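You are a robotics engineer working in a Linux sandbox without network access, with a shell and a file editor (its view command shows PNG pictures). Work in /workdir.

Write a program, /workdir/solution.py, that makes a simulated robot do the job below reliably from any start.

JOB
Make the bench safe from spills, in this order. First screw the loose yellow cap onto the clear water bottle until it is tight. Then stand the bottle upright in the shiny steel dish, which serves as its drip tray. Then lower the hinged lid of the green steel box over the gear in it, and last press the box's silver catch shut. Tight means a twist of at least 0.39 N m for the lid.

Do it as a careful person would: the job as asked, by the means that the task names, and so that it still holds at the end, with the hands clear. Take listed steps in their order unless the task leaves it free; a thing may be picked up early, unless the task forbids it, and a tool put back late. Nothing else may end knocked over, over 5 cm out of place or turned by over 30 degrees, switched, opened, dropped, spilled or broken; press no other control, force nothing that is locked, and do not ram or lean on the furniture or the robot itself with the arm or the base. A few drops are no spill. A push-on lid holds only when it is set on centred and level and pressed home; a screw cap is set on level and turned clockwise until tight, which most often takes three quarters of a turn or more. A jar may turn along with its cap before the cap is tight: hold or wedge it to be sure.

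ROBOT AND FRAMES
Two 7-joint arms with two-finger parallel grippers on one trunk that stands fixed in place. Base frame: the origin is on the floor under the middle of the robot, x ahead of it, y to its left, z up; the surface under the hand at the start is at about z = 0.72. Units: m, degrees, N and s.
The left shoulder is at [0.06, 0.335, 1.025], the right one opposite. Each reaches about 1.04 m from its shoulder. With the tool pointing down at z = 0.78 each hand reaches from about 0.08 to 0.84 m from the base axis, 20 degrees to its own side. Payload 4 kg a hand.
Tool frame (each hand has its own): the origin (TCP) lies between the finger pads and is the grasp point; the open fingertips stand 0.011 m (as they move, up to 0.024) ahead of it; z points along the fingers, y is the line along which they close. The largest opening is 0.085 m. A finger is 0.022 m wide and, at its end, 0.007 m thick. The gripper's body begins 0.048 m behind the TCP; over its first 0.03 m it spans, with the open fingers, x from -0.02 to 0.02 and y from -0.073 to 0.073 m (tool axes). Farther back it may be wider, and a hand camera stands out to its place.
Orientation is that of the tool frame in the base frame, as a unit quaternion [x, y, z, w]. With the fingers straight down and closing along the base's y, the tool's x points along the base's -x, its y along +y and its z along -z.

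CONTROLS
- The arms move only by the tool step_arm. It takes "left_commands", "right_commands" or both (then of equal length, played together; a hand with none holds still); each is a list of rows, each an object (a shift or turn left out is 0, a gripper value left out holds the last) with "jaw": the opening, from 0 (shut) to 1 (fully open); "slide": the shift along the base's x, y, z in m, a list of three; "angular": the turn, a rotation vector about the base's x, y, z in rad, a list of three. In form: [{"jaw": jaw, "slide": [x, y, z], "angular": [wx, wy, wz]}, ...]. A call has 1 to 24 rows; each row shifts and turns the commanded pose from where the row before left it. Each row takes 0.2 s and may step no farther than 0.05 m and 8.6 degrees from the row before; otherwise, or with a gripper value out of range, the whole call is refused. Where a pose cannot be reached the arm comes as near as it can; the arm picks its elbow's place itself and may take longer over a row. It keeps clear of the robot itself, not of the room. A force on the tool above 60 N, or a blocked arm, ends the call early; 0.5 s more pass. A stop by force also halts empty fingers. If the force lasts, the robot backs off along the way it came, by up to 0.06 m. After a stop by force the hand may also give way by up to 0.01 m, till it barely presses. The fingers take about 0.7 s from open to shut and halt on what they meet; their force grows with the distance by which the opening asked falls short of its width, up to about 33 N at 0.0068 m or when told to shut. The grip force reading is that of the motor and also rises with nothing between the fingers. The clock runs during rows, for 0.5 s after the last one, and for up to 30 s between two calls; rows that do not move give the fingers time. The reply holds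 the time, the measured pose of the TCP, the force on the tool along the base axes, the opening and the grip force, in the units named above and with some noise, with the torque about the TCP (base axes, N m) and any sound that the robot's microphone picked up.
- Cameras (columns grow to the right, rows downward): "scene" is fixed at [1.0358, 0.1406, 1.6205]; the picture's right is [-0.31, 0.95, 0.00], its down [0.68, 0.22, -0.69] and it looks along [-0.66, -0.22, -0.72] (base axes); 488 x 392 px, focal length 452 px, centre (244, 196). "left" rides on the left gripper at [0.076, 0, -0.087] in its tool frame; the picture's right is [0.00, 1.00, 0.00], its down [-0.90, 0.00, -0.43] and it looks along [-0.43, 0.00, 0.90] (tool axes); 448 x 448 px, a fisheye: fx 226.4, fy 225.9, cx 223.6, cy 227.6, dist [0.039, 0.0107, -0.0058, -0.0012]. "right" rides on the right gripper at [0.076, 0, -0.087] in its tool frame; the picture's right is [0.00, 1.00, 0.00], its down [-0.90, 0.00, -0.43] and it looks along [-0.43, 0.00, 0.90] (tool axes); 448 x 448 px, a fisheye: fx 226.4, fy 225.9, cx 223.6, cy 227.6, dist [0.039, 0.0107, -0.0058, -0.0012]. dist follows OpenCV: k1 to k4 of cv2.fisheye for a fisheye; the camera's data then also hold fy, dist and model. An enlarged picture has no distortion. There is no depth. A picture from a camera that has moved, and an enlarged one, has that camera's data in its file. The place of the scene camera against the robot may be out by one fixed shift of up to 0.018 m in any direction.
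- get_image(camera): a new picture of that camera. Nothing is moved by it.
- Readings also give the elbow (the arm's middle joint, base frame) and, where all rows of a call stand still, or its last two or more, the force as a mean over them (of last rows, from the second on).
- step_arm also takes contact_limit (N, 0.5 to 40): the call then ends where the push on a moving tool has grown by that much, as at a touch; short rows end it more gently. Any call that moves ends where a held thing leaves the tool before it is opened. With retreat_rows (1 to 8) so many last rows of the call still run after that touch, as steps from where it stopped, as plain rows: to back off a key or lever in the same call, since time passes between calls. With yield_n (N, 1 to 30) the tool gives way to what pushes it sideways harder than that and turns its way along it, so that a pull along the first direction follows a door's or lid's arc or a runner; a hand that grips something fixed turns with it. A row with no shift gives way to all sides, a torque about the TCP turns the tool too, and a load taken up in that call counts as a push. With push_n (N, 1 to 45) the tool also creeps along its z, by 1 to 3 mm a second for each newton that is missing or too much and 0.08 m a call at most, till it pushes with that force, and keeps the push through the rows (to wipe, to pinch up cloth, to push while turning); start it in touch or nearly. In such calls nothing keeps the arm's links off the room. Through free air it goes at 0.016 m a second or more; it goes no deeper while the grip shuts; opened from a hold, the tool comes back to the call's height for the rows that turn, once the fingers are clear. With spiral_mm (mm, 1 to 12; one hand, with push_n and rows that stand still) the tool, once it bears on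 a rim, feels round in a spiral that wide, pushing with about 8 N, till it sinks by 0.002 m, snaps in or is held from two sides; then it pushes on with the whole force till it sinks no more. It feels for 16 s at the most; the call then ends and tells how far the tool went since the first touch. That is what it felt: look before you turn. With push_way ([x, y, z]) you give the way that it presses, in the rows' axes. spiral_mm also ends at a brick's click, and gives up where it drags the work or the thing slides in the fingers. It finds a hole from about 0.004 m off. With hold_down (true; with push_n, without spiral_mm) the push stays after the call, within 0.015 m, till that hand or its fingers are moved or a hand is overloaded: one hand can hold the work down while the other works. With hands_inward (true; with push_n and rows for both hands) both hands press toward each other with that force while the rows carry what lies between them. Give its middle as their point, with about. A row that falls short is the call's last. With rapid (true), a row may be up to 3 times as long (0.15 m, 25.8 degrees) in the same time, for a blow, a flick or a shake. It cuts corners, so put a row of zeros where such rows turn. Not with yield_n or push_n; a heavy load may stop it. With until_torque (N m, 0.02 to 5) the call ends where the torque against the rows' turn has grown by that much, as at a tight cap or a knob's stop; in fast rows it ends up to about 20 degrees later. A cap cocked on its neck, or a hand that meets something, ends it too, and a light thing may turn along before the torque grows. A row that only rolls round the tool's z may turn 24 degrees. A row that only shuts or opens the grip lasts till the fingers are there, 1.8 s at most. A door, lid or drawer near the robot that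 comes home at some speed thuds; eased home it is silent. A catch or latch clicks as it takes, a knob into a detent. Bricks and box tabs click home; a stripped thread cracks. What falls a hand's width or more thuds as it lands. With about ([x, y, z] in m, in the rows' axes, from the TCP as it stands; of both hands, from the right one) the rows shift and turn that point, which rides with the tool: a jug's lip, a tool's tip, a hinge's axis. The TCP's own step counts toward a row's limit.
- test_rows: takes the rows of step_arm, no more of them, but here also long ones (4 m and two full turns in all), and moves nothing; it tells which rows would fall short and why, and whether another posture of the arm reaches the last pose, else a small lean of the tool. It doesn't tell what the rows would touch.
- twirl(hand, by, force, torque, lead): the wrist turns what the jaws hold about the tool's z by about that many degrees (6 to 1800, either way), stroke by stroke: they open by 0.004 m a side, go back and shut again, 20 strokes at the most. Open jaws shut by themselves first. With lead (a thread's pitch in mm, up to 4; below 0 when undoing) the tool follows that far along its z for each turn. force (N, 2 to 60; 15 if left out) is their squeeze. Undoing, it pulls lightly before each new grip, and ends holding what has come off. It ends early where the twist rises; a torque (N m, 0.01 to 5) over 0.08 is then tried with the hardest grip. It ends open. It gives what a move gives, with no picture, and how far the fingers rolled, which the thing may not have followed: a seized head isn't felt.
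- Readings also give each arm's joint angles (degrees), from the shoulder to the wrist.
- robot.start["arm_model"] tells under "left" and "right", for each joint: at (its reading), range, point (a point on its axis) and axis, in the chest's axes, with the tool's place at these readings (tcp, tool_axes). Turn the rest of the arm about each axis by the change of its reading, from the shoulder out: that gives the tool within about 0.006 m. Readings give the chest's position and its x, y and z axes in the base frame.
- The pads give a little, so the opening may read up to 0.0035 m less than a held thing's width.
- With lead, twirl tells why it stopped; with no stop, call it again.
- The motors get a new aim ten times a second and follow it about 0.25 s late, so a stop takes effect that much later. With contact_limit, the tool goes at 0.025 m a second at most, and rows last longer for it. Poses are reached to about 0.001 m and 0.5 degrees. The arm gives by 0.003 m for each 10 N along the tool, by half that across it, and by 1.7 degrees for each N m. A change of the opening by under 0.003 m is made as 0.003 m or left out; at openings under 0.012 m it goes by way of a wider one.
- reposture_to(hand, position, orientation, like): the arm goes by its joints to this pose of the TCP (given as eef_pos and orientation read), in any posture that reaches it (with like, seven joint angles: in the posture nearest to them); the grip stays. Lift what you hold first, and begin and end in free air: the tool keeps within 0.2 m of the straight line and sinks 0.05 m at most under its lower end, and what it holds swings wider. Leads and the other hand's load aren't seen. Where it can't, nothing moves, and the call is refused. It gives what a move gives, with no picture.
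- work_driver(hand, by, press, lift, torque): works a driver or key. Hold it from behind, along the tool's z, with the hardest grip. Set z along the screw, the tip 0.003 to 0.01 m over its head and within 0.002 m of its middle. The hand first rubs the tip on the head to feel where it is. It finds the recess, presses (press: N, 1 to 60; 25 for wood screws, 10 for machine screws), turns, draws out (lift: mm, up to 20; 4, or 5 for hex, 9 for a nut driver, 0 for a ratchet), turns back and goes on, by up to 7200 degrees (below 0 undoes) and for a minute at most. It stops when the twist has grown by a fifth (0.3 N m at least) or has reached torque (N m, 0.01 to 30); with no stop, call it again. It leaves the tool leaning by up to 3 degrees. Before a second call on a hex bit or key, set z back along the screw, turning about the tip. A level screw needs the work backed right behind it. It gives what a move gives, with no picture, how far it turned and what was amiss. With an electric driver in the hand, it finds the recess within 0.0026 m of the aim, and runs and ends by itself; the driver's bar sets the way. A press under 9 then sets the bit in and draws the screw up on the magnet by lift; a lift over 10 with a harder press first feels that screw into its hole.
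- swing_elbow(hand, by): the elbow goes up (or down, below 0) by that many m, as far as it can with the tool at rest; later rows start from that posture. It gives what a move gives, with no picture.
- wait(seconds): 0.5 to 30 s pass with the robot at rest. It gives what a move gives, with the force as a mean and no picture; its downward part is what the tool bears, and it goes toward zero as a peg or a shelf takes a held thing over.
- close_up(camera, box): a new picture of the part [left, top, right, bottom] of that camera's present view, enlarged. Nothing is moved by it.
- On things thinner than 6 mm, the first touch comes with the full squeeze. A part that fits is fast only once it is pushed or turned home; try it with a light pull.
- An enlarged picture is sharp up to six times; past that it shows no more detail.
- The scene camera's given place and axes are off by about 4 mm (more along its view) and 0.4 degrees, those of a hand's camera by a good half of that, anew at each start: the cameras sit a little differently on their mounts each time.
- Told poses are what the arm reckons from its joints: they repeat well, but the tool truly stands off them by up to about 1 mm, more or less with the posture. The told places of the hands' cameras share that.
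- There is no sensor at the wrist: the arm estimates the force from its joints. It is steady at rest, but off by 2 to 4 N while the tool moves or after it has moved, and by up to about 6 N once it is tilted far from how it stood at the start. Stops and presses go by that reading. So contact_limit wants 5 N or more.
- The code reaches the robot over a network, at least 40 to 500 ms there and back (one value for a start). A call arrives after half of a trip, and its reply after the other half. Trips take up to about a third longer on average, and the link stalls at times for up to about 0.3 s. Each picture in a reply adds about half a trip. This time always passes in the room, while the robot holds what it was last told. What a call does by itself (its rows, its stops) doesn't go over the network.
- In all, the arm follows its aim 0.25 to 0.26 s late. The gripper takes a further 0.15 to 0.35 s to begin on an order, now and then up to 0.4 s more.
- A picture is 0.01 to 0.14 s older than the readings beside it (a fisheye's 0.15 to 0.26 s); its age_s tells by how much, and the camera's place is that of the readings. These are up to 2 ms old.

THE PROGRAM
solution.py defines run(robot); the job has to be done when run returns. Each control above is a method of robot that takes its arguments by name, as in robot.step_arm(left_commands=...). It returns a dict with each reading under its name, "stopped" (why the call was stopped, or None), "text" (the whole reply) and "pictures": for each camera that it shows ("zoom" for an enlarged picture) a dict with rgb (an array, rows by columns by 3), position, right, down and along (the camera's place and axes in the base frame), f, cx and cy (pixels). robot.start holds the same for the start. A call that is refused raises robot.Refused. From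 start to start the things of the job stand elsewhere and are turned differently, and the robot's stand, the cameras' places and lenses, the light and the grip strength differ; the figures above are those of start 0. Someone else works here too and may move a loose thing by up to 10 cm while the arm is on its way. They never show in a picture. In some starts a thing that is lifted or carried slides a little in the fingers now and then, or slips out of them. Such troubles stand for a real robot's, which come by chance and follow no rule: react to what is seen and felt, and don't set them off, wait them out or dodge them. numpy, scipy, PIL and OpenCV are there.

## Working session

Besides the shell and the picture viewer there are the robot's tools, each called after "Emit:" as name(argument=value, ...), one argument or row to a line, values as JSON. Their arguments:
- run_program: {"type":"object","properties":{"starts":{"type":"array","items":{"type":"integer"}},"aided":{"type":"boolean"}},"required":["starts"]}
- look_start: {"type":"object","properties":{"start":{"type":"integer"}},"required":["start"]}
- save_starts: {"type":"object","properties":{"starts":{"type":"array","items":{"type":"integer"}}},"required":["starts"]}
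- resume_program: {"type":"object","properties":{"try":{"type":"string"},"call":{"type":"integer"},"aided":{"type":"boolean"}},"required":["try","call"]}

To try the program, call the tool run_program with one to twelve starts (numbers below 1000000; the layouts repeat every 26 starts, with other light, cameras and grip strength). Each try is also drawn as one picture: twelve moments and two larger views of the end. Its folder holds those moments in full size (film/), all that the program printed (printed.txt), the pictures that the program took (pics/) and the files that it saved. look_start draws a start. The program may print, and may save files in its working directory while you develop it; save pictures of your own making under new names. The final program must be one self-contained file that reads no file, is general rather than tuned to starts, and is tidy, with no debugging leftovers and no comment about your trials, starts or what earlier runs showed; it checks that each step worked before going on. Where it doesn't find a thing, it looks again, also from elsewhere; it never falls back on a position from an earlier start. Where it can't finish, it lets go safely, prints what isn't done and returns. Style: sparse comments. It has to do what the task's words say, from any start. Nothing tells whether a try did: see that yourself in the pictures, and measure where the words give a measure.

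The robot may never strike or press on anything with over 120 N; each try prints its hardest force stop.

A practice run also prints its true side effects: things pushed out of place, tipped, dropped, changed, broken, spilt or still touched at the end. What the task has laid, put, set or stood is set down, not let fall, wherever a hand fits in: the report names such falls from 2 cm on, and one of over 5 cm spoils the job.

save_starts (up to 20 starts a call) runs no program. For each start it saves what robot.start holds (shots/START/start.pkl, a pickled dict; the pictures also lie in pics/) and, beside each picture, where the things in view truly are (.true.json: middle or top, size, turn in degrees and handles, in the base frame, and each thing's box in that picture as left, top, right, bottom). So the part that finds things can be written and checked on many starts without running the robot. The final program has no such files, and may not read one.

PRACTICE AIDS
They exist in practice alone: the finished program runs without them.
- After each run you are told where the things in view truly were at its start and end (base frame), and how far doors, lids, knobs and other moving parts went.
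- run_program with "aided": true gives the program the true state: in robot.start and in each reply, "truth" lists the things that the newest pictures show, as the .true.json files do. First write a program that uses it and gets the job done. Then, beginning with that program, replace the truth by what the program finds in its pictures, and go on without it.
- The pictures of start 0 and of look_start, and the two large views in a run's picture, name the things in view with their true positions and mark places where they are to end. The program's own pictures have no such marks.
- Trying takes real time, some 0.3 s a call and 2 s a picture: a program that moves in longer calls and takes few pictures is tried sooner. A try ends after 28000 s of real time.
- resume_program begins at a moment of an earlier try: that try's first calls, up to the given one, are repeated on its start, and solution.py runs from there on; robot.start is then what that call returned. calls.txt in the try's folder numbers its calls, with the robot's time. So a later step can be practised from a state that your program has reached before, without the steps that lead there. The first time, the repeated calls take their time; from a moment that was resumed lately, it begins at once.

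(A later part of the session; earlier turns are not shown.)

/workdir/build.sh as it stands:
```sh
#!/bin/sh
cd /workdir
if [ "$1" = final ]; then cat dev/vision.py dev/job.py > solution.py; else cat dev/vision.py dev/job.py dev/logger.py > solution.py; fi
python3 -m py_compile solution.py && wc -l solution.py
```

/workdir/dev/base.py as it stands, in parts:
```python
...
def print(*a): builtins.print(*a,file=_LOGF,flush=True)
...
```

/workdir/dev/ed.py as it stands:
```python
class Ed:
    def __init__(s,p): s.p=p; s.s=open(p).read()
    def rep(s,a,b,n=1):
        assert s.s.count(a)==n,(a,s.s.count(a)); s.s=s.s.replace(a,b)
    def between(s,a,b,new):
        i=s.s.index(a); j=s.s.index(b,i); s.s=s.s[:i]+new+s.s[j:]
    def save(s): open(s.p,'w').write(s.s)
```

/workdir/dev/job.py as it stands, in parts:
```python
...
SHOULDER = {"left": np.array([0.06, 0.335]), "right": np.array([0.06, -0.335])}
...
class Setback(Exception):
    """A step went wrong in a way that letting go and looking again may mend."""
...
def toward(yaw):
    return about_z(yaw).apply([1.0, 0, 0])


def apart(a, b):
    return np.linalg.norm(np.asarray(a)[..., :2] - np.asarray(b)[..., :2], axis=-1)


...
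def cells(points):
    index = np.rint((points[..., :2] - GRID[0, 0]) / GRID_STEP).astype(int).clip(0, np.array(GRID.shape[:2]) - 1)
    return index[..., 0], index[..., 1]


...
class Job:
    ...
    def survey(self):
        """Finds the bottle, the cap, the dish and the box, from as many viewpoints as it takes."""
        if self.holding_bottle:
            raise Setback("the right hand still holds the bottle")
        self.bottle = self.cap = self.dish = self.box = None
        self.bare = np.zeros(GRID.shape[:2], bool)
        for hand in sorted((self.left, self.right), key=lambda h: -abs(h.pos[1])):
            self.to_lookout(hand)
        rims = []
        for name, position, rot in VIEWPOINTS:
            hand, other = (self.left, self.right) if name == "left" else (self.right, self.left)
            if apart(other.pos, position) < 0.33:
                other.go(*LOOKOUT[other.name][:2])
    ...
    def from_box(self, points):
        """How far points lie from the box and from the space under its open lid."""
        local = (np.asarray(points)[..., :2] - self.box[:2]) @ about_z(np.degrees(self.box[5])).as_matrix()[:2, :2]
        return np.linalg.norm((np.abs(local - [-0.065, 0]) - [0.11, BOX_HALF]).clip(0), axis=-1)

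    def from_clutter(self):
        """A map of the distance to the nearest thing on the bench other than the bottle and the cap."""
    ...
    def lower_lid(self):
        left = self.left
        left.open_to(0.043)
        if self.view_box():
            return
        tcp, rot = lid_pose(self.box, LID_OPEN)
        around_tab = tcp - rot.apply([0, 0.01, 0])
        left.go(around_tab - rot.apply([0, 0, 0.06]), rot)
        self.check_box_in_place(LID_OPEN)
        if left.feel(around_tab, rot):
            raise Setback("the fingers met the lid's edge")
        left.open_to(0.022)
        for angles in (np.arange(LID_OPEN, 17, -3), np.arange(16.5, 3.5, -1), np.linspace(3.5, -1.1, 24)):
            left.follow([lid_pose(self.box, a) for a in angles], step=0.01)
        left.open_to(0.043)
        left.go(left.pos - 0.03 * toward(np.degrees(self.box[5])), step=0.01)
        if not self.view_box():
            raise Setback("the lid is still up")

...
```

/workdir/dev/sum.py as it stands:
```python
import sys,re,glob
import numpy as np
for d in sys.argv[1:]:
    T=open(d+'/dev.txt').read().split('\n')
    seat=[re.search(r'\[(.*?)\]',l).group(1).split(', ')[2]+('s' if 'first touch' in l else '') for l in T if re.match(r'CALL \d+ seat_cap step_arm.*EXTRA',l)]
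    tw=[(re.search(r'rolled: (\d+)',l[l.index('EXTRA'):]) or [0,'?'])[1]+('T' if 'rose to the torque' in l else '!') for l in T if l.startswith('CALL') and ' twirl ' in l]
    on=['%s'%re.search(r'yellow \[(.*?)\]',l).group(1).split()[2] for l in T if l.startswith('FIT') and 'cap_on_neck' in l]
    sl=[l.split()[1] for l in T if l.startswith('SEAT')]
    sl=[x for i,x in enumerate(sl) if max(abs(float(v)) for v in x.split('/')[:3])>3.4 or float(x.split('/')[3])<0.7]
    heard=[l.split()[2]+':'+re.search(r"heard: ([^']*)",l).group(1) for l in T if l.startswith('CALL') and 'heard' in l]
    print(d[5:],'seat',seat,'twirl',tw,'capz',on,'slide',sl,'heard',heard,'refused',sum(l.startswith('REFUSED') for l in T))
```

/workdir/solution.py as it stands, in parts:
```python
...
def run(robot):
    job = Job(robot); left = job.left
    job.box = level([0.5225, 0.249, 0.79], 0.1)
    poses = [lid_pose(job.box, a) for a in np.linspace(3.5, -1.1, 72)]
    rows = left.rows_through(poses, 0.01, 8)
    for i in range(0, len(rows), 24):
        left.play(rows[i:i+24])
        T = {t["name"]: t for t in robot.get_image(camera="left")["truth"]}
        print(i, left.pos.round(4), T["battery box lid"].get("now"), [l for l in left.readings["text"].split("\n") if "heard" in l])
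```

```bash
cd /workdir && cd dev && python3 - <<'EOF'
from ed import Ed
e=Ed('job.py')
e.rep("np.linspace(3.5, -1.1, 24)","np.linspace(3.5, -1.1, 72)")
e.save()
EOF
cd .. && cat > dev/shift.py <<'EOF'


# test only: make the beliefs wrong once each, as if the thing had been moved
_n = {}
def _after(name, k, fn):
    orig = getattr(Job, name)
    def f(self, *a, **kw):
        out = orig(self, *a, **kw)
        _n[name] = _n.get(name, 0) + 1
        if _n[name] == k:
            fn(self); print("SHIFTED after", name)
        return out
    setattr(Job, name, f)
def _b1(s): s.bottle = s.bottle + [0.05, 0.06, 0]
def _b2(s): s.bottle = s.bottle + [-0.02, 0.025, 0]
def _c(s):
    room = s.from_clutter()
    ways = [0.05 * toward(a) for a in range(0, 360, 30)]
    s.cap = s.cap + max(ways, key=lambda w: min(room[cells(s.cap + w)], apart(s.cap + w, s.bottle) - 0.08, 0.65 - apart(s.cap + w, SHOULDER["left"])))
def _d(s):
    ways = [0.09 * toward(a) for a in range(0, 360, 30)]
    s.dish = s.dish + max(ways, key=lambda w: min(s.from_box(s.dish + w), (s.dish + w)[0] - 0.3, 0.5 + (s.dish + w)[1]))
def _x(s): s.box = s.box + [0.02, -0.06, 0, 0, 0, 0]
_after("survey", 1, _b1); _after("locate_bottle", 1, _b2); _after("measure_neck", 1, _c); _after("tighten", 1, _d); _after("view_box", 1, _x)
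EOF
cat dev/vision.py dev/job.py dev/shift.py dev/logger.py > solution.py && python3 -m py_compile solution.py && echo ok
```

```text
ok
```

Emit:
run_program(
  starts=[114,136,103,151],
  aided=true,
)

```text
start 114: the program ran to its end; ended at 496 s after 318 calls; force stops 0; side effects: none; picture: runs/042_start114/film.png
truly, at the start (base frame, m): water bottle middle [0.563, -0.283, 0.826], turned 44.0 degrees; steel parts dish middle [0.803, -0.193, 0.741], turned 93.0 degrees; battery box lid middle [0.646, 0.251, 0.87], turned to 105.0 degrees (shut 0.0, open 105.0); battery box catch middle [0.453, 0.246, 0.799], turned to 90.0 degrees (shut 0.0, open 90.0); green steel battery box middle [0.534, 0.25, 0.757], turned -90.0 degrees; black dual charger middle [0.538, 0.3, 0.739], turned -90.0 degrees; lid middle [0.52, 0.0, 0.726], turned -90.0 degrees; power bank middle [0.542, 0.19, 0.731], turned -90.0 degrees
truly, at the end (base frame, m): water bottle middle [0.805, -0.191, 0.84], turned 10.0 degrees; steel parts dish middle [0.803, -0.193, 0.741], turned 93.0 degrees; battery box lid middle [0.54, 0.252, 0.792], turned to -0.0 degrees (shut 0.0, open 105.0); battery box catch middle [0.458, 0.252, 0.799], turned to -0.0 degrees (shut 0.0, open 90.0); lid middle [0.805, -0.191, 0.944], turned -51.0 degrees; green steel battery box middle [0.535, 0.251, 0.757], turned -91.0 degrees; blue flight battery middle [0.701, 0.228, 0.733], turned 3.0 degrees; sponge middle [0.685, 0.35, 0.736]; green flight battery middle [0.701, 0.162, 0.733], turned -2.0 degrees; grey wash bowl middle [0.863, -0.385, 0.747], turned -90.0 degrees; mug middle [0.685, 0.46, 0.767], turned 30.0 degrees; hex key middle [0.7, -0.48, 0.722], turned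 0.0 degrees; orange flight battery middle [0.701, 0.098, 0.733], turned 1.0 degrees
truly, parts that move: battery box lid turns from 0 (shut) to 105 (open) degrees: 105 at the start, -0 to 105 on the way, -0 at the end; battery box catch turns from 0 (shut) to 90 (open) degrees: 90 at the start, -0 to 90 on the way, -0 at the end; dual charger current roller turns from 0 (shut) to 360 (open) degrees: -0 at the start, -0 to -0 on the way, -0 at the end; dual charger store key slides from 0 (shut) to 2 (open) mm: -0 at the start, -0 to -0 on the way, -0 at the end; dual charger start key slides from 0 (shut) to 2 (open) mm: -0 at the start, -0 to -0 on the way, -0 at the end; kitchen scale tare button slides from 0 (shut) to 2 (open) mm: -0 at the start, -0 to -0 on the way, -0 at the end; dual charger left socket slides from 0 (shut) to 0 (open) mm: -0 at the start, -0 to -0 on the way, -0 at the end; dual charger right socket slides from 0 (shut) to 0 (open) mm: -0 at the start, -0 to -0 on the way, -0 at the end
SHIFTED after survey
Trying to screw the cap on: the bottle is no longer where it stood
SHIFTED after locate_bottle
Trying to screw the cap on: the bottle is no longer where it stood
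SHIFTED after measure_neck
Trying to screw the cap on: the cap is no longer where it lay
SHIFTED after tighten
SHIFTED after view_box
Trying to lower the box's lid: the box is no longer where it stood
Trying to lower the box's lid: the fingers met the lid's edge
Done: the bottle is capped and in its dish, the box is shut and latched.

start 136: the program ran to its end; ended at 621 s after 358 calls; force stops 0; side effects: none; picture: runs/042_start136/film.png
truly, at the start (base frame, m): water bottle middle [0.751, -0.117, 0.826], turned 138.0 degrees; steel parts dish middle [0.57, -0.314, 0.741], turned -58.0 degrees; battery box lid middle [0.646, 0.251, 0.87], turned to 105.0 degrees (shut 0.0, open 105.0); battery box catch middle [0.453, 0.246, 0.799], turned to 90.0 degrees (shut 0.0, open 90.0); kitchen scale tare button middle [0.394, -0.655, 0.739], slid to -0.0 (shut 0.0, open 0.002); kitchen scale middle [0.48, -0.6, 0.729], turned -90.0 degrees; pliers middle [0.667, -0.632, 0.728], turned -85.0 degrees; hex key middle [0.7, -0.48, 0.722], turned 0.0 degrees
truly, at the end (base frame, m): water bottle middle [0.574, -0.312, 0.84], turned 158.0 degrees; steel parts dish middle [0.57, -0.314, 0.741], turned -58.0 degrees; battery box lid middle [0.539, 0.251, 0.792], turned to -0.0 degrees (shut 0.0, open 105.0); battery box catch middle [0.458, 0.25, 0.799], turned to -0.0 degrees (shut 0.0, open 90.0); lid middle [0.574, -0.312, 0.944], turned -5.0 degrees; green steel battery box middle [0.535, 0.25, 0.757], turned -90.0 degrees; blue flight battery middle [0.701, 0.228, 0.733], turned 3.0 degrees; hex key middle [0.7, -0.48, 0.722], turned 0.0 degrees; sponge middle [0.685, 0.35, 0.736]; green flight battery middle [0.701, 0.162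, 0.733], turned -2.0 degrees; kitchen scale middle [0.48, -0.6, 0.729], turned -90.0 degrees; mug middle [0.685, 0.46, 0.767], turned 30.0 degrees; orange flight battery middle [0.701, 0.098, 0.733], turned 1.0 degrees; pliers middle [0.667, -0.632, 0.728], turned -85.0 degrees; cross screwdriver middle [0.755, -0.58, 0.735], turned -92.0 degrees; purple flight battery middle [0.701, 0.032, 0.733], turned -4.0 degrees
truly, parts that move: battery box lid turns from 0 (shut) to 105 (open) degrees: 105 at the start, -0 to 105 on the way, -0 at the end; battery box catch turns from 0 (shut) to 90 (open) degrees: 90 at the start, -0 to 90 on the way, -0 at the end; kitchen scale tare button slides from 0 (shut) to 2 (open) mm: -0 at the start, -0 to -0 on the way, -0 at the end; dual charger current roller turns from 0 (shut) to 360 (open) degrees: -0 at the start, -0 to -0 on the way, -0 at the end; dual charger start key slides from 0 (shut) to 2 (open) mm: -0 at the start, -0 to -0 on the way, -0 at the end; battery checker socket slides from 0 (shut) to 0 (open) mm: -0 at the start, -0 to -0 on the way, -0 at the end; dual charger power inlet slides from 0 (shut) to 0 (open) mm: -0 at the start, -0 to -0 on the way, -0 at the end; dual charger store key slides from 0 (shut) to 2 (open) mm: -0 at the start, -0 to -0 on the way, -0 at the end
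SHIFTED after survey
Trying to screw the cap on: the bottle is no longer where it stood
SHIFTED after locate_bottle
Trying to screw the cap on: the bottle is no longer where it stood
SHIFTED after measure_neck
Trying to screw the cap on: the cap is no longer where it lay
SHIFTED after tighten
Trying to stand the bottle in the dish: cannot see the dish under the bottle
SHIFTED after view_box
Trying to lower the box's lid: the box is no longer where it stood
Done: the bottle is capped and in its dish, the box is shut and latched.

start 103: the program ran to its end; ended at 640 s after 387 calls; force stops 0; side effects: none; picture: runs/042_start103/film.png
truly, at the start (base frame, m): water bottle middle [0.778, -0.158, 0.826], turned -57.0 degrees; steel parts dish middle [0.488, -0.434, 0.741], turned -156.0 degrees; battery box lid middle [0.595, 0.201, 0.87], turned to 105.0 degrees (shut 0.0, open 105.0); battery box catch middle [0.403, 0.196, 0.799], turned to 90.0 degrees (shut 0.0, open 90.0); lid middle [0.47, -0.05, 0.726], turned -90.0 degrees; green steel battery box middle [0.484, 0.2, 0.757], turned -90.0 degrees; black dual charger middle [0.488, 0.25, 0.739], turned -90.0 degrees; power bank middle [0.492, 0.14, 0.731], turned -90.0 degrees
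truly, at the end (base frame, m): water bottle middle [0.488, -0.433, 0.84], turned -32.0 degrees; steel parts dish middle [0.488, -0.434, 0.741], turned -156.0 degrees; battery box lid middle [0.488, 0.202, 0.792], turned to -0.0 degrees (shut 0.0, open 105.0); battery box catch middle [0.407, 0.201, 0.799], turned to -0.0 degrees (shut 0.0, open 90.0); lid middle [0.488, -0.433, 0.944], turned -8.0 degrees; green steel battery box middle [0.484, 0.201, 0.757], turned -90.0 degrees; kitchen scale middle [0.43, -0.65, 0.729], turned -90.0 degrees; blue flight battery middle [0.651, 0.179, 0.733], turned 3.0 degrees; sponge middle [0.635, 0.3, 0.736]; green flight battery middle [0.651, 0.113, 0.733], turned -2.0 degrees; hex key middle [0.65, -0.53, 0.722], turned 0.0 degrees; mug middle [0.635, 0.41, 0.767], turned 30.0 degrees; orange flight battery middle [0.651, 0.048, 0.733], turned 1.0 degrees; cross screwdriver middle [0.705, -0.63, 0.735], turned -92.0 degrees
truly, parts that move: battery box lid turns from 0 (shut) to 105 (open) degrees: 105 at the start, -0 to 105 on the way, -0 at the end; battery box catch turns from 0 (shut) to 90 (open) degrees: 90 at the start, -0 to 90 on the way, -0 at the end; dual charger current roller turns from 0 (shut) to 360 (open) degrees: -0 at the start, -0 to -0 on the way, -0 at the end; dual charger start key slides from 0 (shut) to 2 (open) mm: -0 at the start, -0 to -0 on the way, -0 at the end; dual charger store key slides from 0 (shut) to 2 (open) mm: -0 at the start, -0 to -0 on the way, -0 at the end; battery checker socket slides from 0 (shut) to 0 (open) mm: -0 at the start, -0 to -0 on the way, -0 at the end; dual charger right socket slides from 0 (shut) to 0 (open) mm: -0 at the start, -0 to -0 on the way, -0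 at the end; kitchen scale tare button slides from 0 (shut) to 2 (open) mm: -0 at the start, -0 to -0 on the way, -0 at the end
SHIFTED after survey
Trying to screw the cap on: the bottle is no longer where it stood
SHIFTED after locate_bottle
Trying to screw the cap on: the bottle is no longer where it stood
SHIFTED after measure_neck
Trying to screw the cap on: the cap is no longer where it lay
Trying to screw the cap on: the cap met no neck
SHIFTED after tighten
SHIFTED after view_box
Trying to lower the box's lid: the box is no longer where it stood
Done: the bottle is capped and in its dish, the box is shut and latched.

start 151: the program ran to its end; ended at 433 s after 292 calls; force stops 0; side effects: none; picture: runs/042_start151/film.png
truly, at the start (base frame, m): water bottle middle [0.686, -0.154, 0.826], turned -11.0 degrees; steel parts dish middle [0.477, -0.236, 0.741], turned -67.0 degrees; battery box lid middle [0.546, 0.251, 0.87], turned to 105.0 degrees (shut 0.0, open 105.0); battery box catch middle [0.353, 0.246, 0.799], turned to 90.0 degrees (shut 0.0, open 90.0); dual charger current roller middle [0.452, 0.262, 0.754], turned to -0.0 degrees (shut 0.0, open 360.0); green steel battery box middle [0.434, 0.25, 0.757], turned -90.0 degrees; kitchen scale middle [0.38, -0.6, 0.729], turned -90.0 degrees; power bank middle [0.442, 0.19, 0.731], turned -90.0 degrees; black dual charger middle [0.438, 0.3, 0.739], turned -90.0 degrees; pliers middle [0.567, -0.632, 0.728], turned -85.0 degrees; kitchen scale tare button middle [0.294, -0.655, 0.739], slid to -0.0 (shut 0.0, open 0.002); blue flight battery middle [0.601, 0.228, 0.733], turned 3.0 degrees; green flight battery middle [0.601, 0.162, 0.733], turned -2.0 degrees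; cross screwdriver middle [0.655, -0.58, 0.735], turned -92.0 degrees
truly, at the end (base frame, m): water bottle middle [0.477, -0.233, 0.84], turned 27.0 degrees; steel parts dish middle [0.477, -0.236, 0.741], turned -67.0 degrees; battery box lid middle [0.439, 0.251, 0.792], turned to -0.0 degrees (shut 0.0, open 105.0); battery box catch middle [0.357, 0.25, 0.799], turned to -0.0 degrees (shut 0.0, open 90.0); lid middle [0.477, -0.233, 0.944], turned 23.0 degrees; green steel battery box middle [0.434, 0.25, 0.757], turned -90.0 degrees; blue flight battery middle [0.601, 0.228, 0.733], turned 3.0 degrees; sponge middle [0.585, 0.35, 0.736]; green flight battery middle [0.601, 0.162, 0.733], turned -2.0 degrees; hex key middle [0.6, -0.48, 0.722], turned 0.0 degrees; mug middle [0.585, 0.46, 0.767], turned 30.0 degrees; orange flight battery middle [0.601, 0.098, 0.733], turned 1.0 degrees; grey wash bowl middle [0.763, -0.385, 0.747], turned -90.0 degrees; cross screwdriver middle [0.655, -0.58, 0.735], turned -92.0 degrees
truly, parts that move: battery box lid turns from 0 (shut) to 105 (open) degrees: 105 at the start, -0 to 105 on the way, -0 at the end; battery box catch turns from 0 (shut) to 90 (open) degrees: 90 at the start, -0 to 90 on the way, -0 at the end; dual charger current roller turns from 0 (shut) to 360 (open) degrees: -0 at the start, -0 to -0 on the way, -0 at the end; kitchen scale tare button slides from 0 (shut) to 2 (open) mm: -0 at the start, -0 to -0 on the way, -0 at the end; dual charger start key slides from 0 (shut) to 2 (open) mm: -0 at the start, -0 to -0 on the way, -0 at the end; dual charger store key slides from 0 (shut) to 2 (open) mm: -0 at the start, -0 to -0 on the way, -0 at the end; battery checker socket slides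 from 0 (shut) to 0 (open) mm: -0 at the start, -0 to -0 on the way, -0 at the end; dual charger right socket slides from 0 (shut) to 0 (open) mm: -0 at the start, -0 to -0 on the way, -0 at the end
SHIFTED after survey
Trying to screw the cap on: the bottle is no longer where it stood
SHIFTED after locate_bottle
Trying to screw the cap on: the bottle is no longer where it stood
SHIFTED after measure_neck
Trying to screw the cap on: the cap is no longer where it lay
SHIFTED after tighten
SHIFTED after view_box
Trying to lower the box's lid: the box is no longer where it stood
Done: the bottle is capped and in its dish, the box is shut and latched.
```

```bash
cd /workdir && python3 dev/sum.py runs/042_* | cut -c1-600; echo; grep -n "lower_lid\|PRINT\|free_left" runs/042_start114/dev.txt | sed -n 1,60p | cut -c1-260
```

```text
042_start103 seat ['0.9511'] twirl ['232T'] capz ['0.9322', '0.9291'] slide ['4/0/-0/0.92', '4/0/-0/0.89', '4/0/-0/0.94', '8/-2/0/0.95', '8/-2/0/0.95', '8/-3/0/0.95', '5/-2/0/0.95', '5/-2/-0/0.94', '5/-2/-0/0.90', '5/-2/-0/0.94', '5/-2/-0/0.94'] heard [] refused 0
042_start114 seat ['0.95'] twirl ['261T'] capz ['0.9331', '0.9292'] slide [] heard [] refused 0
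042_start136 seat ['0.9505'] twirl ['261T'] capz ['0.9328', '0.9293'] slide [] heard [] refused 0
042_start151 seat ['0.9509'] twirl ['262T'] capz ['0.9336', '0.9298'] slide [] heard [] refused 0

17:PRINT SHIFTED after survey
20:PRINT Trying to screw the cap on: the bottle is no longer where it stood
21:CALL 17 free_left step_arm left t 18.7 [0.4801, 0.2508, 1.1201] w 0.0851 F [0.1, 0.9, -0.3] j [9, 9, -5, 84, 5, 78, 155] 
36:PRINT SHIFTED after locate_bottle
40:PRINT Trying to screw the cap on: the bottle is no longer where it stood
41:CALL 40 free_left step_arm left t 53.2 [0.4806, 0.2495, 1.12] w 0.0851 F [-0.3, 2.6, 0.3] j [9, 9, -5, 84, 5, 78, 156] 
98:PRINT SHIFTED after measure_neck
110:PRINT Trying to screw the cap on: the cap is no longer where it lay
111:CALL 115 free_left step_arm left t 145.9 [0.4802, 0.0249, 0.8705] w 0.0524 F [-0.5, -0.1, -1.1] j [43, 38, 12, 87, -9, 56, 16] 
112:CALL 116 free_left step_arm left t 147.6 [0.4799, 0.0248, 0.9305] w 0.0524 F [0.9, 1.5, -2.8] j [44, 34, 14, 82, -9, 65, 16] 
113:CALL 117 free_left step_arm left t 149.0 [0.4795, 0.0249, 1.0795] w 0.0524 F [1.5, 0.1, -2.8] j [43, 33, 14, 55, -6, 97, 13] 
114:CALL 118 free_left step_arm left t 150.3 [0.4795, 0.0248, 1.08] w 0.0851 F [1.6, -0.3, -2.8] j [43, 34, 14, 54, -7, 98, 14] 
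189:PRINT SHIFTED after tighten
245:CALL 257 lower_lid step_arm left t 355.8 [0.5005, -0.0002, 1.1605] w 0.0428 F [-0.8, 0.6, -0.2] j [26, 26, -25, 56, 17, 87, 155] 
250:PRINT SHIFTED after view_box
251:CALL 262 lower_lid step_arm left t 370.1 [0.6871, 0.2861, 1.0275] w 0.0428 F [0.0, -0.5, -1.3] j [10, 48, 32, 41, -33, 95, -83] 
253:PRINT Trying to lower the box's lid: the box is no longer where it stood
254:CALL 264 free_left step_arm left t 372.1 [0.6581, 0.2892, 1.0789] w 0.0428 F [-1.5, 0.1, -1.1] j [12, 44, 34, 38, -29, 103, -85] 
255:CALL 265 free_left step_arm left t 373.6 [0.6581, 0.2892, 1.0789] w 0.0851 F [-1.5, 0.2, -1.1] j [12, 44, 34, 38, -29, 103, -85] 
257:CALL 267 lower_lid step_arm left t 375.9 [0.6581, 0.2892, 1.0789] w 0.0435 F [-0.6, 0.0, -1.5] j [12, 44, 34, 38, -29, 103, -85] 
262:CALL 272 lower_lid step_arm left t 389.8 [0.6643, 0.3413, 1.0268] w 0.0435 F [-2.4, 0.4, -1.6] j [5, 45, 31, 46, -31, 96, -70] 
263:CALL 273 lower_lid step_arm left t 390.8 [0.6682, 0.3444, 1.0274] w 0.0435 F [-3.7, -0.4, -2.1] j [5, 45, 32, 47, -32, 94, -76] 
265:CALL 275 lower_lid step_arm left t 396.9 [0.6677, 0.3375, 0.9813] w 0.0435 F [1.8, 1.8, 0.2] j [8, 46, 34, 55, -34, 86, -73] EXTRA ["stopped in row 24 (left hand): the force on the tool changed by as much as was asked; the commanded pose now lies on the ro
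266:PRINT Trying to lower the box's lid: the fingers met the lid's edge
267:CALL 276 free_left step_arm left t 398.3 [0.6677, 0.3375, 0.9814] w 0.0477 F [1.8, 1.8, 0.2] j [8, 46, 34, 55, -34, 86, -73] 
268:CALL 277 free_left step_arm left t 399.9 [0.6662, 0.3479, 1.0412] w 0.0477 F [0.0, 0.4, -2.4] j [5, 44, 34, 46, -33, 96, -76] 
269:CALL 278 free_left step_arm left t 400.9 [0.6596, 0.3471, 1.0796] w 0.0477 F [0.3, 0.2, -0.5] j [6, 45, 35, 37, -30, 103, -80] 
270:CALL 279 free_left step_arm left t 402.4 [0.6596, 0.3473, 1.0797] w 0.0851 F [0.4, 0.3, -0.9] j [6, 45, 35, 37, -30, 103, -80] 
271:CALL 280 lower_lid step_arm left t 403.8 [0.6596, 0.3473, 1.0797] w 0.0428 F [0.4, 0.3, -0.8] j [6, 45, 35, 37, -30, 103, -80] 
276:CALL 285 lower_lid step_arm left t 417.7 [0.6606, 0.3469, 1.027] w 0.0428 F [-3.3, -0.5, -1.1] j [6, 45, 34, 48, -33, 95, -68] 
277:CALL 286 lower_lid step_arm left t 418.6 [0.6659, 0.3471, 1.0274] w 0.0428 F [-1.6, 0.2, -1.6] j [6, 45, 35, 48, -34, 94, -75] 
279:CALL 288 lower_lid step_arm left t 424.3 [0.6687, 0.3402, 0.9815] w 0.0428 F [-1.8, 0.8, 1.3] j [9, 46, 36, 55, -35, 87, -72] 
280:CALL 289 lower_lid step_arm left t 426.3 [0.6686, 0.3384, 0.9679] w 0.0428 F [-1.1, -0.5, 0.7] j [9, 46, 35, 57, -35, 85, -72] 
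281:CALL 290 lower_lid step_arm left t 427.6 [0.6686, 0.3385, 0.9679] w 0.022 F [-1.0, -0.5, 0.7] j [9, 46, 35, 57, -35, 85, -72] 
282:CALL 291 lower_lid step_arm left t 433.8 [0.4927, 0.3351, 0.9134] w 0.022 F [-1.2, 0.8, -2.1] j [-21, 38, 16, 104, -55, 77, 14] 
283:CALL 292 lower_lid step_arm left t 435.8 [0.457, 0.3337, 0.8599] w 0.022 F [-0.8, 0.0, -0.4] j [-29, 45, 10, 110, -57, 73, 48] 
284:CALL 293 lower_lid step_arm left t 439.1 [0.4447, 0.3343, 0.8172] w 0.0224 F [-1.7, 2.4, 0.1] j [-33, 50, 6, 112, -57, 68, 69] 
285:CALL 294 lower_lid step_arm left t 444.6 [0.4439, 0.3336, 0.81] w 0.0224 F [-2.4, 2.4, 0.1] j [-33, 51, 5, 111, -57, 67, 72] 
286:CALL 295 lower_lid step_arm left t 450.0 [0.4444, 0.3337, 0.806] w 0.022 F [-2.3, -0.1, -1.2] j [-34, 52, 5, 111, -57, 67, 74] 
287:CALL 296 lower_lid step_arm left t 455.6 [0.4438, 0.3338, 0.8013] w 0.022 F [-2.8, 0.0, 0.3] j [-34, 53, 5, 111, -57, 67, 77] 
288:CALL 297 lower_lid step_arm left t 457.2 [0.4438, 0.3338, 0.8013] w 0.0428 F [-2.7, 0.0, 0.3] j [-34, 53, 5, 111, -57, 67, 77] 
289:CALL 298 lower_lid step_arm left t 458.5 [0.4146, 0.3335, 0.8014] w 0.0428 F [-0.3, -0.8, -0.6] j [-36, 52, 5, 116, -57, 65, 81] 
311:PRINT Done: the bottle is capped and in its dish, the box is shut and latched.
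```

```bash
cd /workdir && grep -n -B22 -A8 "cap met no neck" runs/042_start103/dev.txt | cut -c1-260; echo ------; grep -n -B25 -A14 "cannot see the dish" runs/042_start136/dev.txt | cut -c1-220
```

```text
163-FIT pick_cap/look_at_cap/measure_cap 87 yellow [ 0.4683 -0.0498  0.7281] d [-0.   0.3  1.6] rot [0. 0. 0.] q 1.00
164-CALL 180 pick_cap/look_at_cap step_arm left t 282.1 [0.4685, -0.0494, 0.7957] w 0.0523 F [0.3, -0.6, 0.8] j [38, 49, -9, 80, 9, 51, 116] 
165-FIT pick_cap/look_at_cap/measure_cap 89 yellow [ 0.468  -0.0496  0.7282] d [-0.8  0.1  1.7] rot [0. 0. 0.] q 1.00
166-CALL 183 pick_cap/look_at_cap step_arm left t 284.1 [0.4689, -0.0499, 0.77] w 0.0523 F [0.6, -0.3, 1.6] j [37, 51, -9, 82, 10, 48, 115] 
167-FIT pick_cap/look_at_cap/measure_cap 91 yellow [ 0.4683 -0.0498  0.728 ] d [-0.6 -0.4  1.5] rot [0. 0. 0.] q 1.00
168-CALL 186 pick_cap step_arm left t 285.9 [0.4691, -0.0493, 0.7645] w 0.0523 F [0.0, -1.1, 1.6] j [38, 52, -9, 82, 10, 48, 115] 
169-CALL 187 pick_cap step_arm left t 289.9 [0.4689, -0.0498, 0.7402] w 0.0523 F [-0.8, -0.3, 2.3] j [38, 54, -9, 82, 10, 45, 114] EXTRA ["stopped in row 16 (left hand): the force on the tool changed by as much as was asked; the commanded pose now lies on the 
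170-CALL 188 pick_cap step_arm left t 290.9 [0.469, -0.0494, 0.7443] w 0.0523 F [-0.6, -1.1, 1.1] j [38, 54, -9, 82, 10, 45, 114] 
171-CALL 189 pick_cap/shut_on_cap step_arm left t 292.2 [0.4695, -0.0495, 0.7441] w 0.0312 F [0.3, -2.0, 1.3] j [37, 54, -10, 81, 10, 46, 115] 
172-FIT pick_cap/cap_in_hand 93 yellow [ 0.4686 -0.0493  0.727 ] d [-0.8  0.2  0.9] rot [ 0. -1.  0.] q 0.76
173-CALL 192 pick_cap step_arm left t 296.4 [0.4692, -0.049, 1.0006] w 0.0312 F [0.2, -0.6, 0.8] j [36, 37, -13, 63, 8, 81, 117] 
174-CALL 193 seat_cap step_arm left t 299.3 [0.4193, -0.1779, 0.9995] w 0.0312 F [0.7, -0.6, 1.2] j [53, 47, -6, 44, 5, 89, 78] 
175-TRUE lid [419.0, -178.0, 982.0, 1.0]
176-FIT seat_cap/line_up_cap/cap_in_hand 95 yellow [ 0.4187 -0.1775  0.9814] d [-0.7  0.5 -0.1] rot [ 0.  -2.1  0. ] q 0.64
177-CALL 196 seat_cap/line_up_cap step_arm left t 301.5 [0.419, -0.1776, 0.9818] w 0.0312 F [-0.1, -1.0, 1.0] j [52, 47, -6, 47, 5, 86, 78] 
178-TRUE lid [419.0, -177.0, 965.0, 1.0]
179-FIT seat_cap/line_up_cap/cap_in_hand 97 yellow [ 0.4188 -0.1771  0.9637] d [-0.2  0.5 -0.1] rot [ 0.  -2.3  0. ] q 0.69
180-CALL 199 seat_cap/line_up_cap step_arm left t 303.5 [0.4197, -0.1772, 0.972] w 0.0312 F [1.4, -1.6, 0.5] j [50, 47, -8, 49, 3, 84, 79] 
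181-TRUE lid [420.0, -178.0, 955.0, 2.0]
182-FIT seat_cap/line_up_cap/cap_in_hand 99 yellow [ 0.419  -0.1775  0.9535] d [-0.2  0.3 -0.5] rot [-0.  -1.3  0. ] q 0.76
183-CALL 202 seat_cap/line_up_cap step_arm left t 305.6 [0.42, -0.1776, 0.9616] w 0.0312 F [1.3, -0.4, -0.8] j [50, 48, -8, 50, 3, 82, 79] 
184-CALL 203 seat_cap step_arm left t 308.1 [0.4199, -0.1777, 0.9468] w 0.0312 F [-0.4, -1.7, 3.2] j [51, 48, -6, 52, 2, 80, 80] 
185:PRINT Trying to screw the cap on: the cap met no neck
186-CALL 204 free_left step_arm left t 309.3 [0.4199, -0.1779, 0.997] w 0.0307 F [2.3, -1.9, -1.1] j [51, 47, -6, 45, 2, 88, 80] 
187-TEST 205 clearest/in_reach every row is in reach
188-CALL 206 free_left step_arm left t 311.9 [0.4686, -0.0497, 1.0006] w 0.0307 F [0.4, -0.4, 1.4] j [36, 37, -13, 63, 8, 81, 117] 
189-CALL 207 free_left step_arm left t 315.0 [0.4688, -0.0494, 0.78] w 0.0307 F [-0.6, -0.3, 0.9] j [37, 50, -11, 81, 11, 49, 114] 
190-CALL 208 free_left step_arm left t 319.8 [0.4689, -0.0497, 0.7435] w 0.0307 F [1.7, -0.4, 3.7] j [38, 54, -9, 82, 11, 45, 114] EXTRA ["stopped in row 20 (left hand): the force on the tool changed by as much as was asked; the commanded pose now lies on the 
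191-CALL 209 free_left step_arm left t 321.2 [0.4689, -0.0497, 0.7434] w 0.0468 F [1.5, -0.4, 3.2] j [38, 54, -9, 82, 11, 45, 114] 
192-CALL 210 free_left step_arm left t 323.1 [0.4682, -0.0501, 0.8034] w 0.0468 F [1.6, -1.3, 1.6] j [37, 48, -11, 81, 10, 52, 114] 
193-CALL 211 free_left step_arm left t 326.1 [0.4679, -0.0502, 1.079] w 0.0468 F [1.1, 0.8, 0.4] j [40, 34, -11, 54, 11, 90, 116] 
------
187-CALL 202 f/tighten step_arm left t 322.1 [0.4801, -0.1214, 0.9518] w 0.0474 F [1.2, -0.1, 0.2] j [45, 47, -5, 52, 4, 81, 86] 
188-CALL 203 f/tighten step_arm left t 323.0 [0.4813, -0.1217, 0.953] w 0.0474 F [1.1, -0.1, -0.3] j [45, 47, -5, 52, 4, 81, 86] 
189-CALL 204 f/tighten step_arm left t 324.0 [0.4816, -0.1216, 0.9516] w 0.0474 F [1.0, 0.8, 1.3] j [45, 47, -5, 52, 4, 81, 86] 
190-CALL 205 f/tighten twirl left t 363.3 [0.4806, -0.1208, 0.9488] w 0.0474 F [0.8, -0.2, -0.2] j [48, 47, 4, 53, -4, 80, 4] EXTRA ['fingers rolled: 261.0', 'strokes: 4', 'stopped: the twist at the wrist rose to the tor
191-CALL 206 f/tighten step_arm left t 364.3 [0.4806, -0.1208, 0.9488] w 0.0474 F [0.9, -0.2, -0.2] j [48, 47, 4, 53, -4, 80, 4] 
192-CALL 207 f/tighten step_arm left t 367.4 [0.4807, -0.1218, 0.9517] w 0.0474 F [0.1, -0.9, 0.2] j [41, 48, -15, 52, 11, 81, 82] 
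193-TRUE water bottle [481.0, -122.0, 826.0, 0.0]
194-TRUE lid [481.0, -122.0, 930.0, 0.0]
195-FIT f/tighten/cap_on_neck 99 yellow [ 0.4815 -0.1221  0.9293] d [ 0.7 -0.5 -0.7] rot [0. 0. 0.] q 1.00
196-CALL 210 f/tighten step_arm left t 369.6 [0.4807, -0.1218, 0.9517] w 0.0851 F [0.0, -0.9, 0.2] j [41, 48, -15, 52, 11, 81, 82] 
197-CALL 211 f/tighten step_arm left t 371.2 [0.481, -0.1218, 1.0802] w 0.0851 F [-0.1, 0.1, 0.1] j [44, 49, -14, 25, 11, 106, 85] 
198-PRINT SHIFTED after tighten
199-CALL 212 stand_in_dish step_arm left t 374.2 [0.4993, 0.0004, 1.1608] w 0.0851 F [0.0, -1.0, 0.4] j [24, 25, -28, 57, 18, 87, 155] 
200-SEAT 0/-0/-0/0.95 101 [ 0.4812 -0.1219  0.72  ] tilt 0.3
201-CALL 215 carry_bottle step_arm right t 377.6 [0.4808, -0.1214, 0.9017] w 0.0607 F [1.2, 0.6, -5.5] j [-23, 52, -28, 95, -38, 65, -48] 
202-TRUE water bottle [481.0, -121.0, 893.0, 0.0]
203-TRUE lid [481.0, -121.0, 996.0, 0.0]
204-SEAT 1/0/-0/0.94 103 [ 0.4817 -0.1231  0.7856] tilt 0.4
205-CALL 218 carry_bottle step_arm right t 381.3 [0.5258, -0.1716, 0.9033] w 0.0607 F [2.0, 1.7, -4.6] j [-29, 52, -27, 95, -43, 63, -47] 
206-TRUE water bottle [526.0, -172.0, 894.0, 1.0]
207-TRUE lid [526.0, -173.0, 998.0, 1.0]
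208-SEAT 1/-0/-0/0.95 105 [ 0.5259 -0.1714  0.7877] tilt 0.8
209-CALL 221 carry_bottle step_arm right t 384.2 [0.5729, -0.2227, 0.9024] w 0.0607 F [0.9, 2.2, -4.8] j [-34, 51, -25, 94, -48, 60, -49] 
210-TRUE water bottle [573.0, -224.0, 894.0, 0.0]
211-TRUE lid [573.0, -223.0, 997.0, 0.0]
212:PRINT Trying to stand the bottle in the dish: cannot see the dish under the bottle
213-CALL 224 free_left step_arm left t 386.2 [0.4996, 0.0002, 1.1608] w 0.0851 F [-0.1, -1.4, 0.2] j [25, 25, -27, 57, 18, 87, 154] 
214-SEAT 0/0/-0/0.95 109 [ 0.5719 -0.2246  0.7871] tilt 0.1
215-CALL 227 carry_bottle step_arm right t 389.0 [0.5264, -0.1714, 0.9017] w 0.0607 F [2.5, 2.2, -4.4] j [-29, 52, -27, 95, -42, 62, -48] 
216-TRUE water bottle [526.0, -172.0, 893.0, 0.0]
217-TRUE lid [526.0, -171.0, 997.0, 0.0]
218-SEAT 0/-0/-0/0.94 111 [ 0.5263 -0.173   0.7863] tilt 0.1
219-CALL 230 carry_bottle step_arm right t 391.9 [0.4807, -0.1191, 0.9026] w 0.0607 F [4.3, 0.5, -4.9] j [-23, 52, -28, 95, -38, 65, -48] 
220-TRUE water bottle [481.0, -120.0, 894.0, 0.0]
221-TRUE lid [481.0, -119.0, 997.0, 0.0]
222-SEAT 1/1/-0/0.94 113 [ 0.4817 -0.1216  0.787 ] tilt 0.7
223-CALL 233 lower_bottle step_arm right t 396.0 [0.481, -0.1216, 0.8441] w 0.0607 F [2.7, 1.0, -4.2] j [-22, 59, -27, 95, -38, 61, -43] 
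224-TRUE water bottle [481.0, -122.0, 835.0, 0.0]
225-TRUE lid [481.0, -122.0, 939.0, 0.0]
226-SEAT 0/-0/-0/0.97 115 [ 0.4805 -0.1215  0.7287] tilt 0.6
```

```bash
cd /workdir/dev && python3 - <<'EOF'
from ed import Ed
e=Ed('job.py')
e.rep('''        if self.holding_bottle:
            raise Setback("the right hand still holds the bottle")
''','''        if self.holding_bottle or self.holding_cap:
            raise Setback("a hand has not let go yet")
''')
e.save()
EOF
cd .. && ./build.sh final && (python3 -m pyflakes solution.py 2>&1 || true) && grep -n "truth\|open(\|pickle\|start [0-9]\|runs/\|TODO\|debug" solution.py; awk 'length>120' solution.py | wc -l; grep -c "#" solution.py; grep -n "print(" solution.py; cp solution.py dev/solution_v30.py; md5sum solution.py
```

```text
1186 solution.py
python3.13: No module named pyflakes
0
18
1168:        print(f"Trying to {what}: {trouble}")
1184:            print("Not done: " + "; ".join(name for name, _ in steps[number:]))
1186:    print("Done: the bottle is capped and in its dish, the box is shut and latched.")
63e2b185a0976684af297b1910fbad9e  solution.py
```

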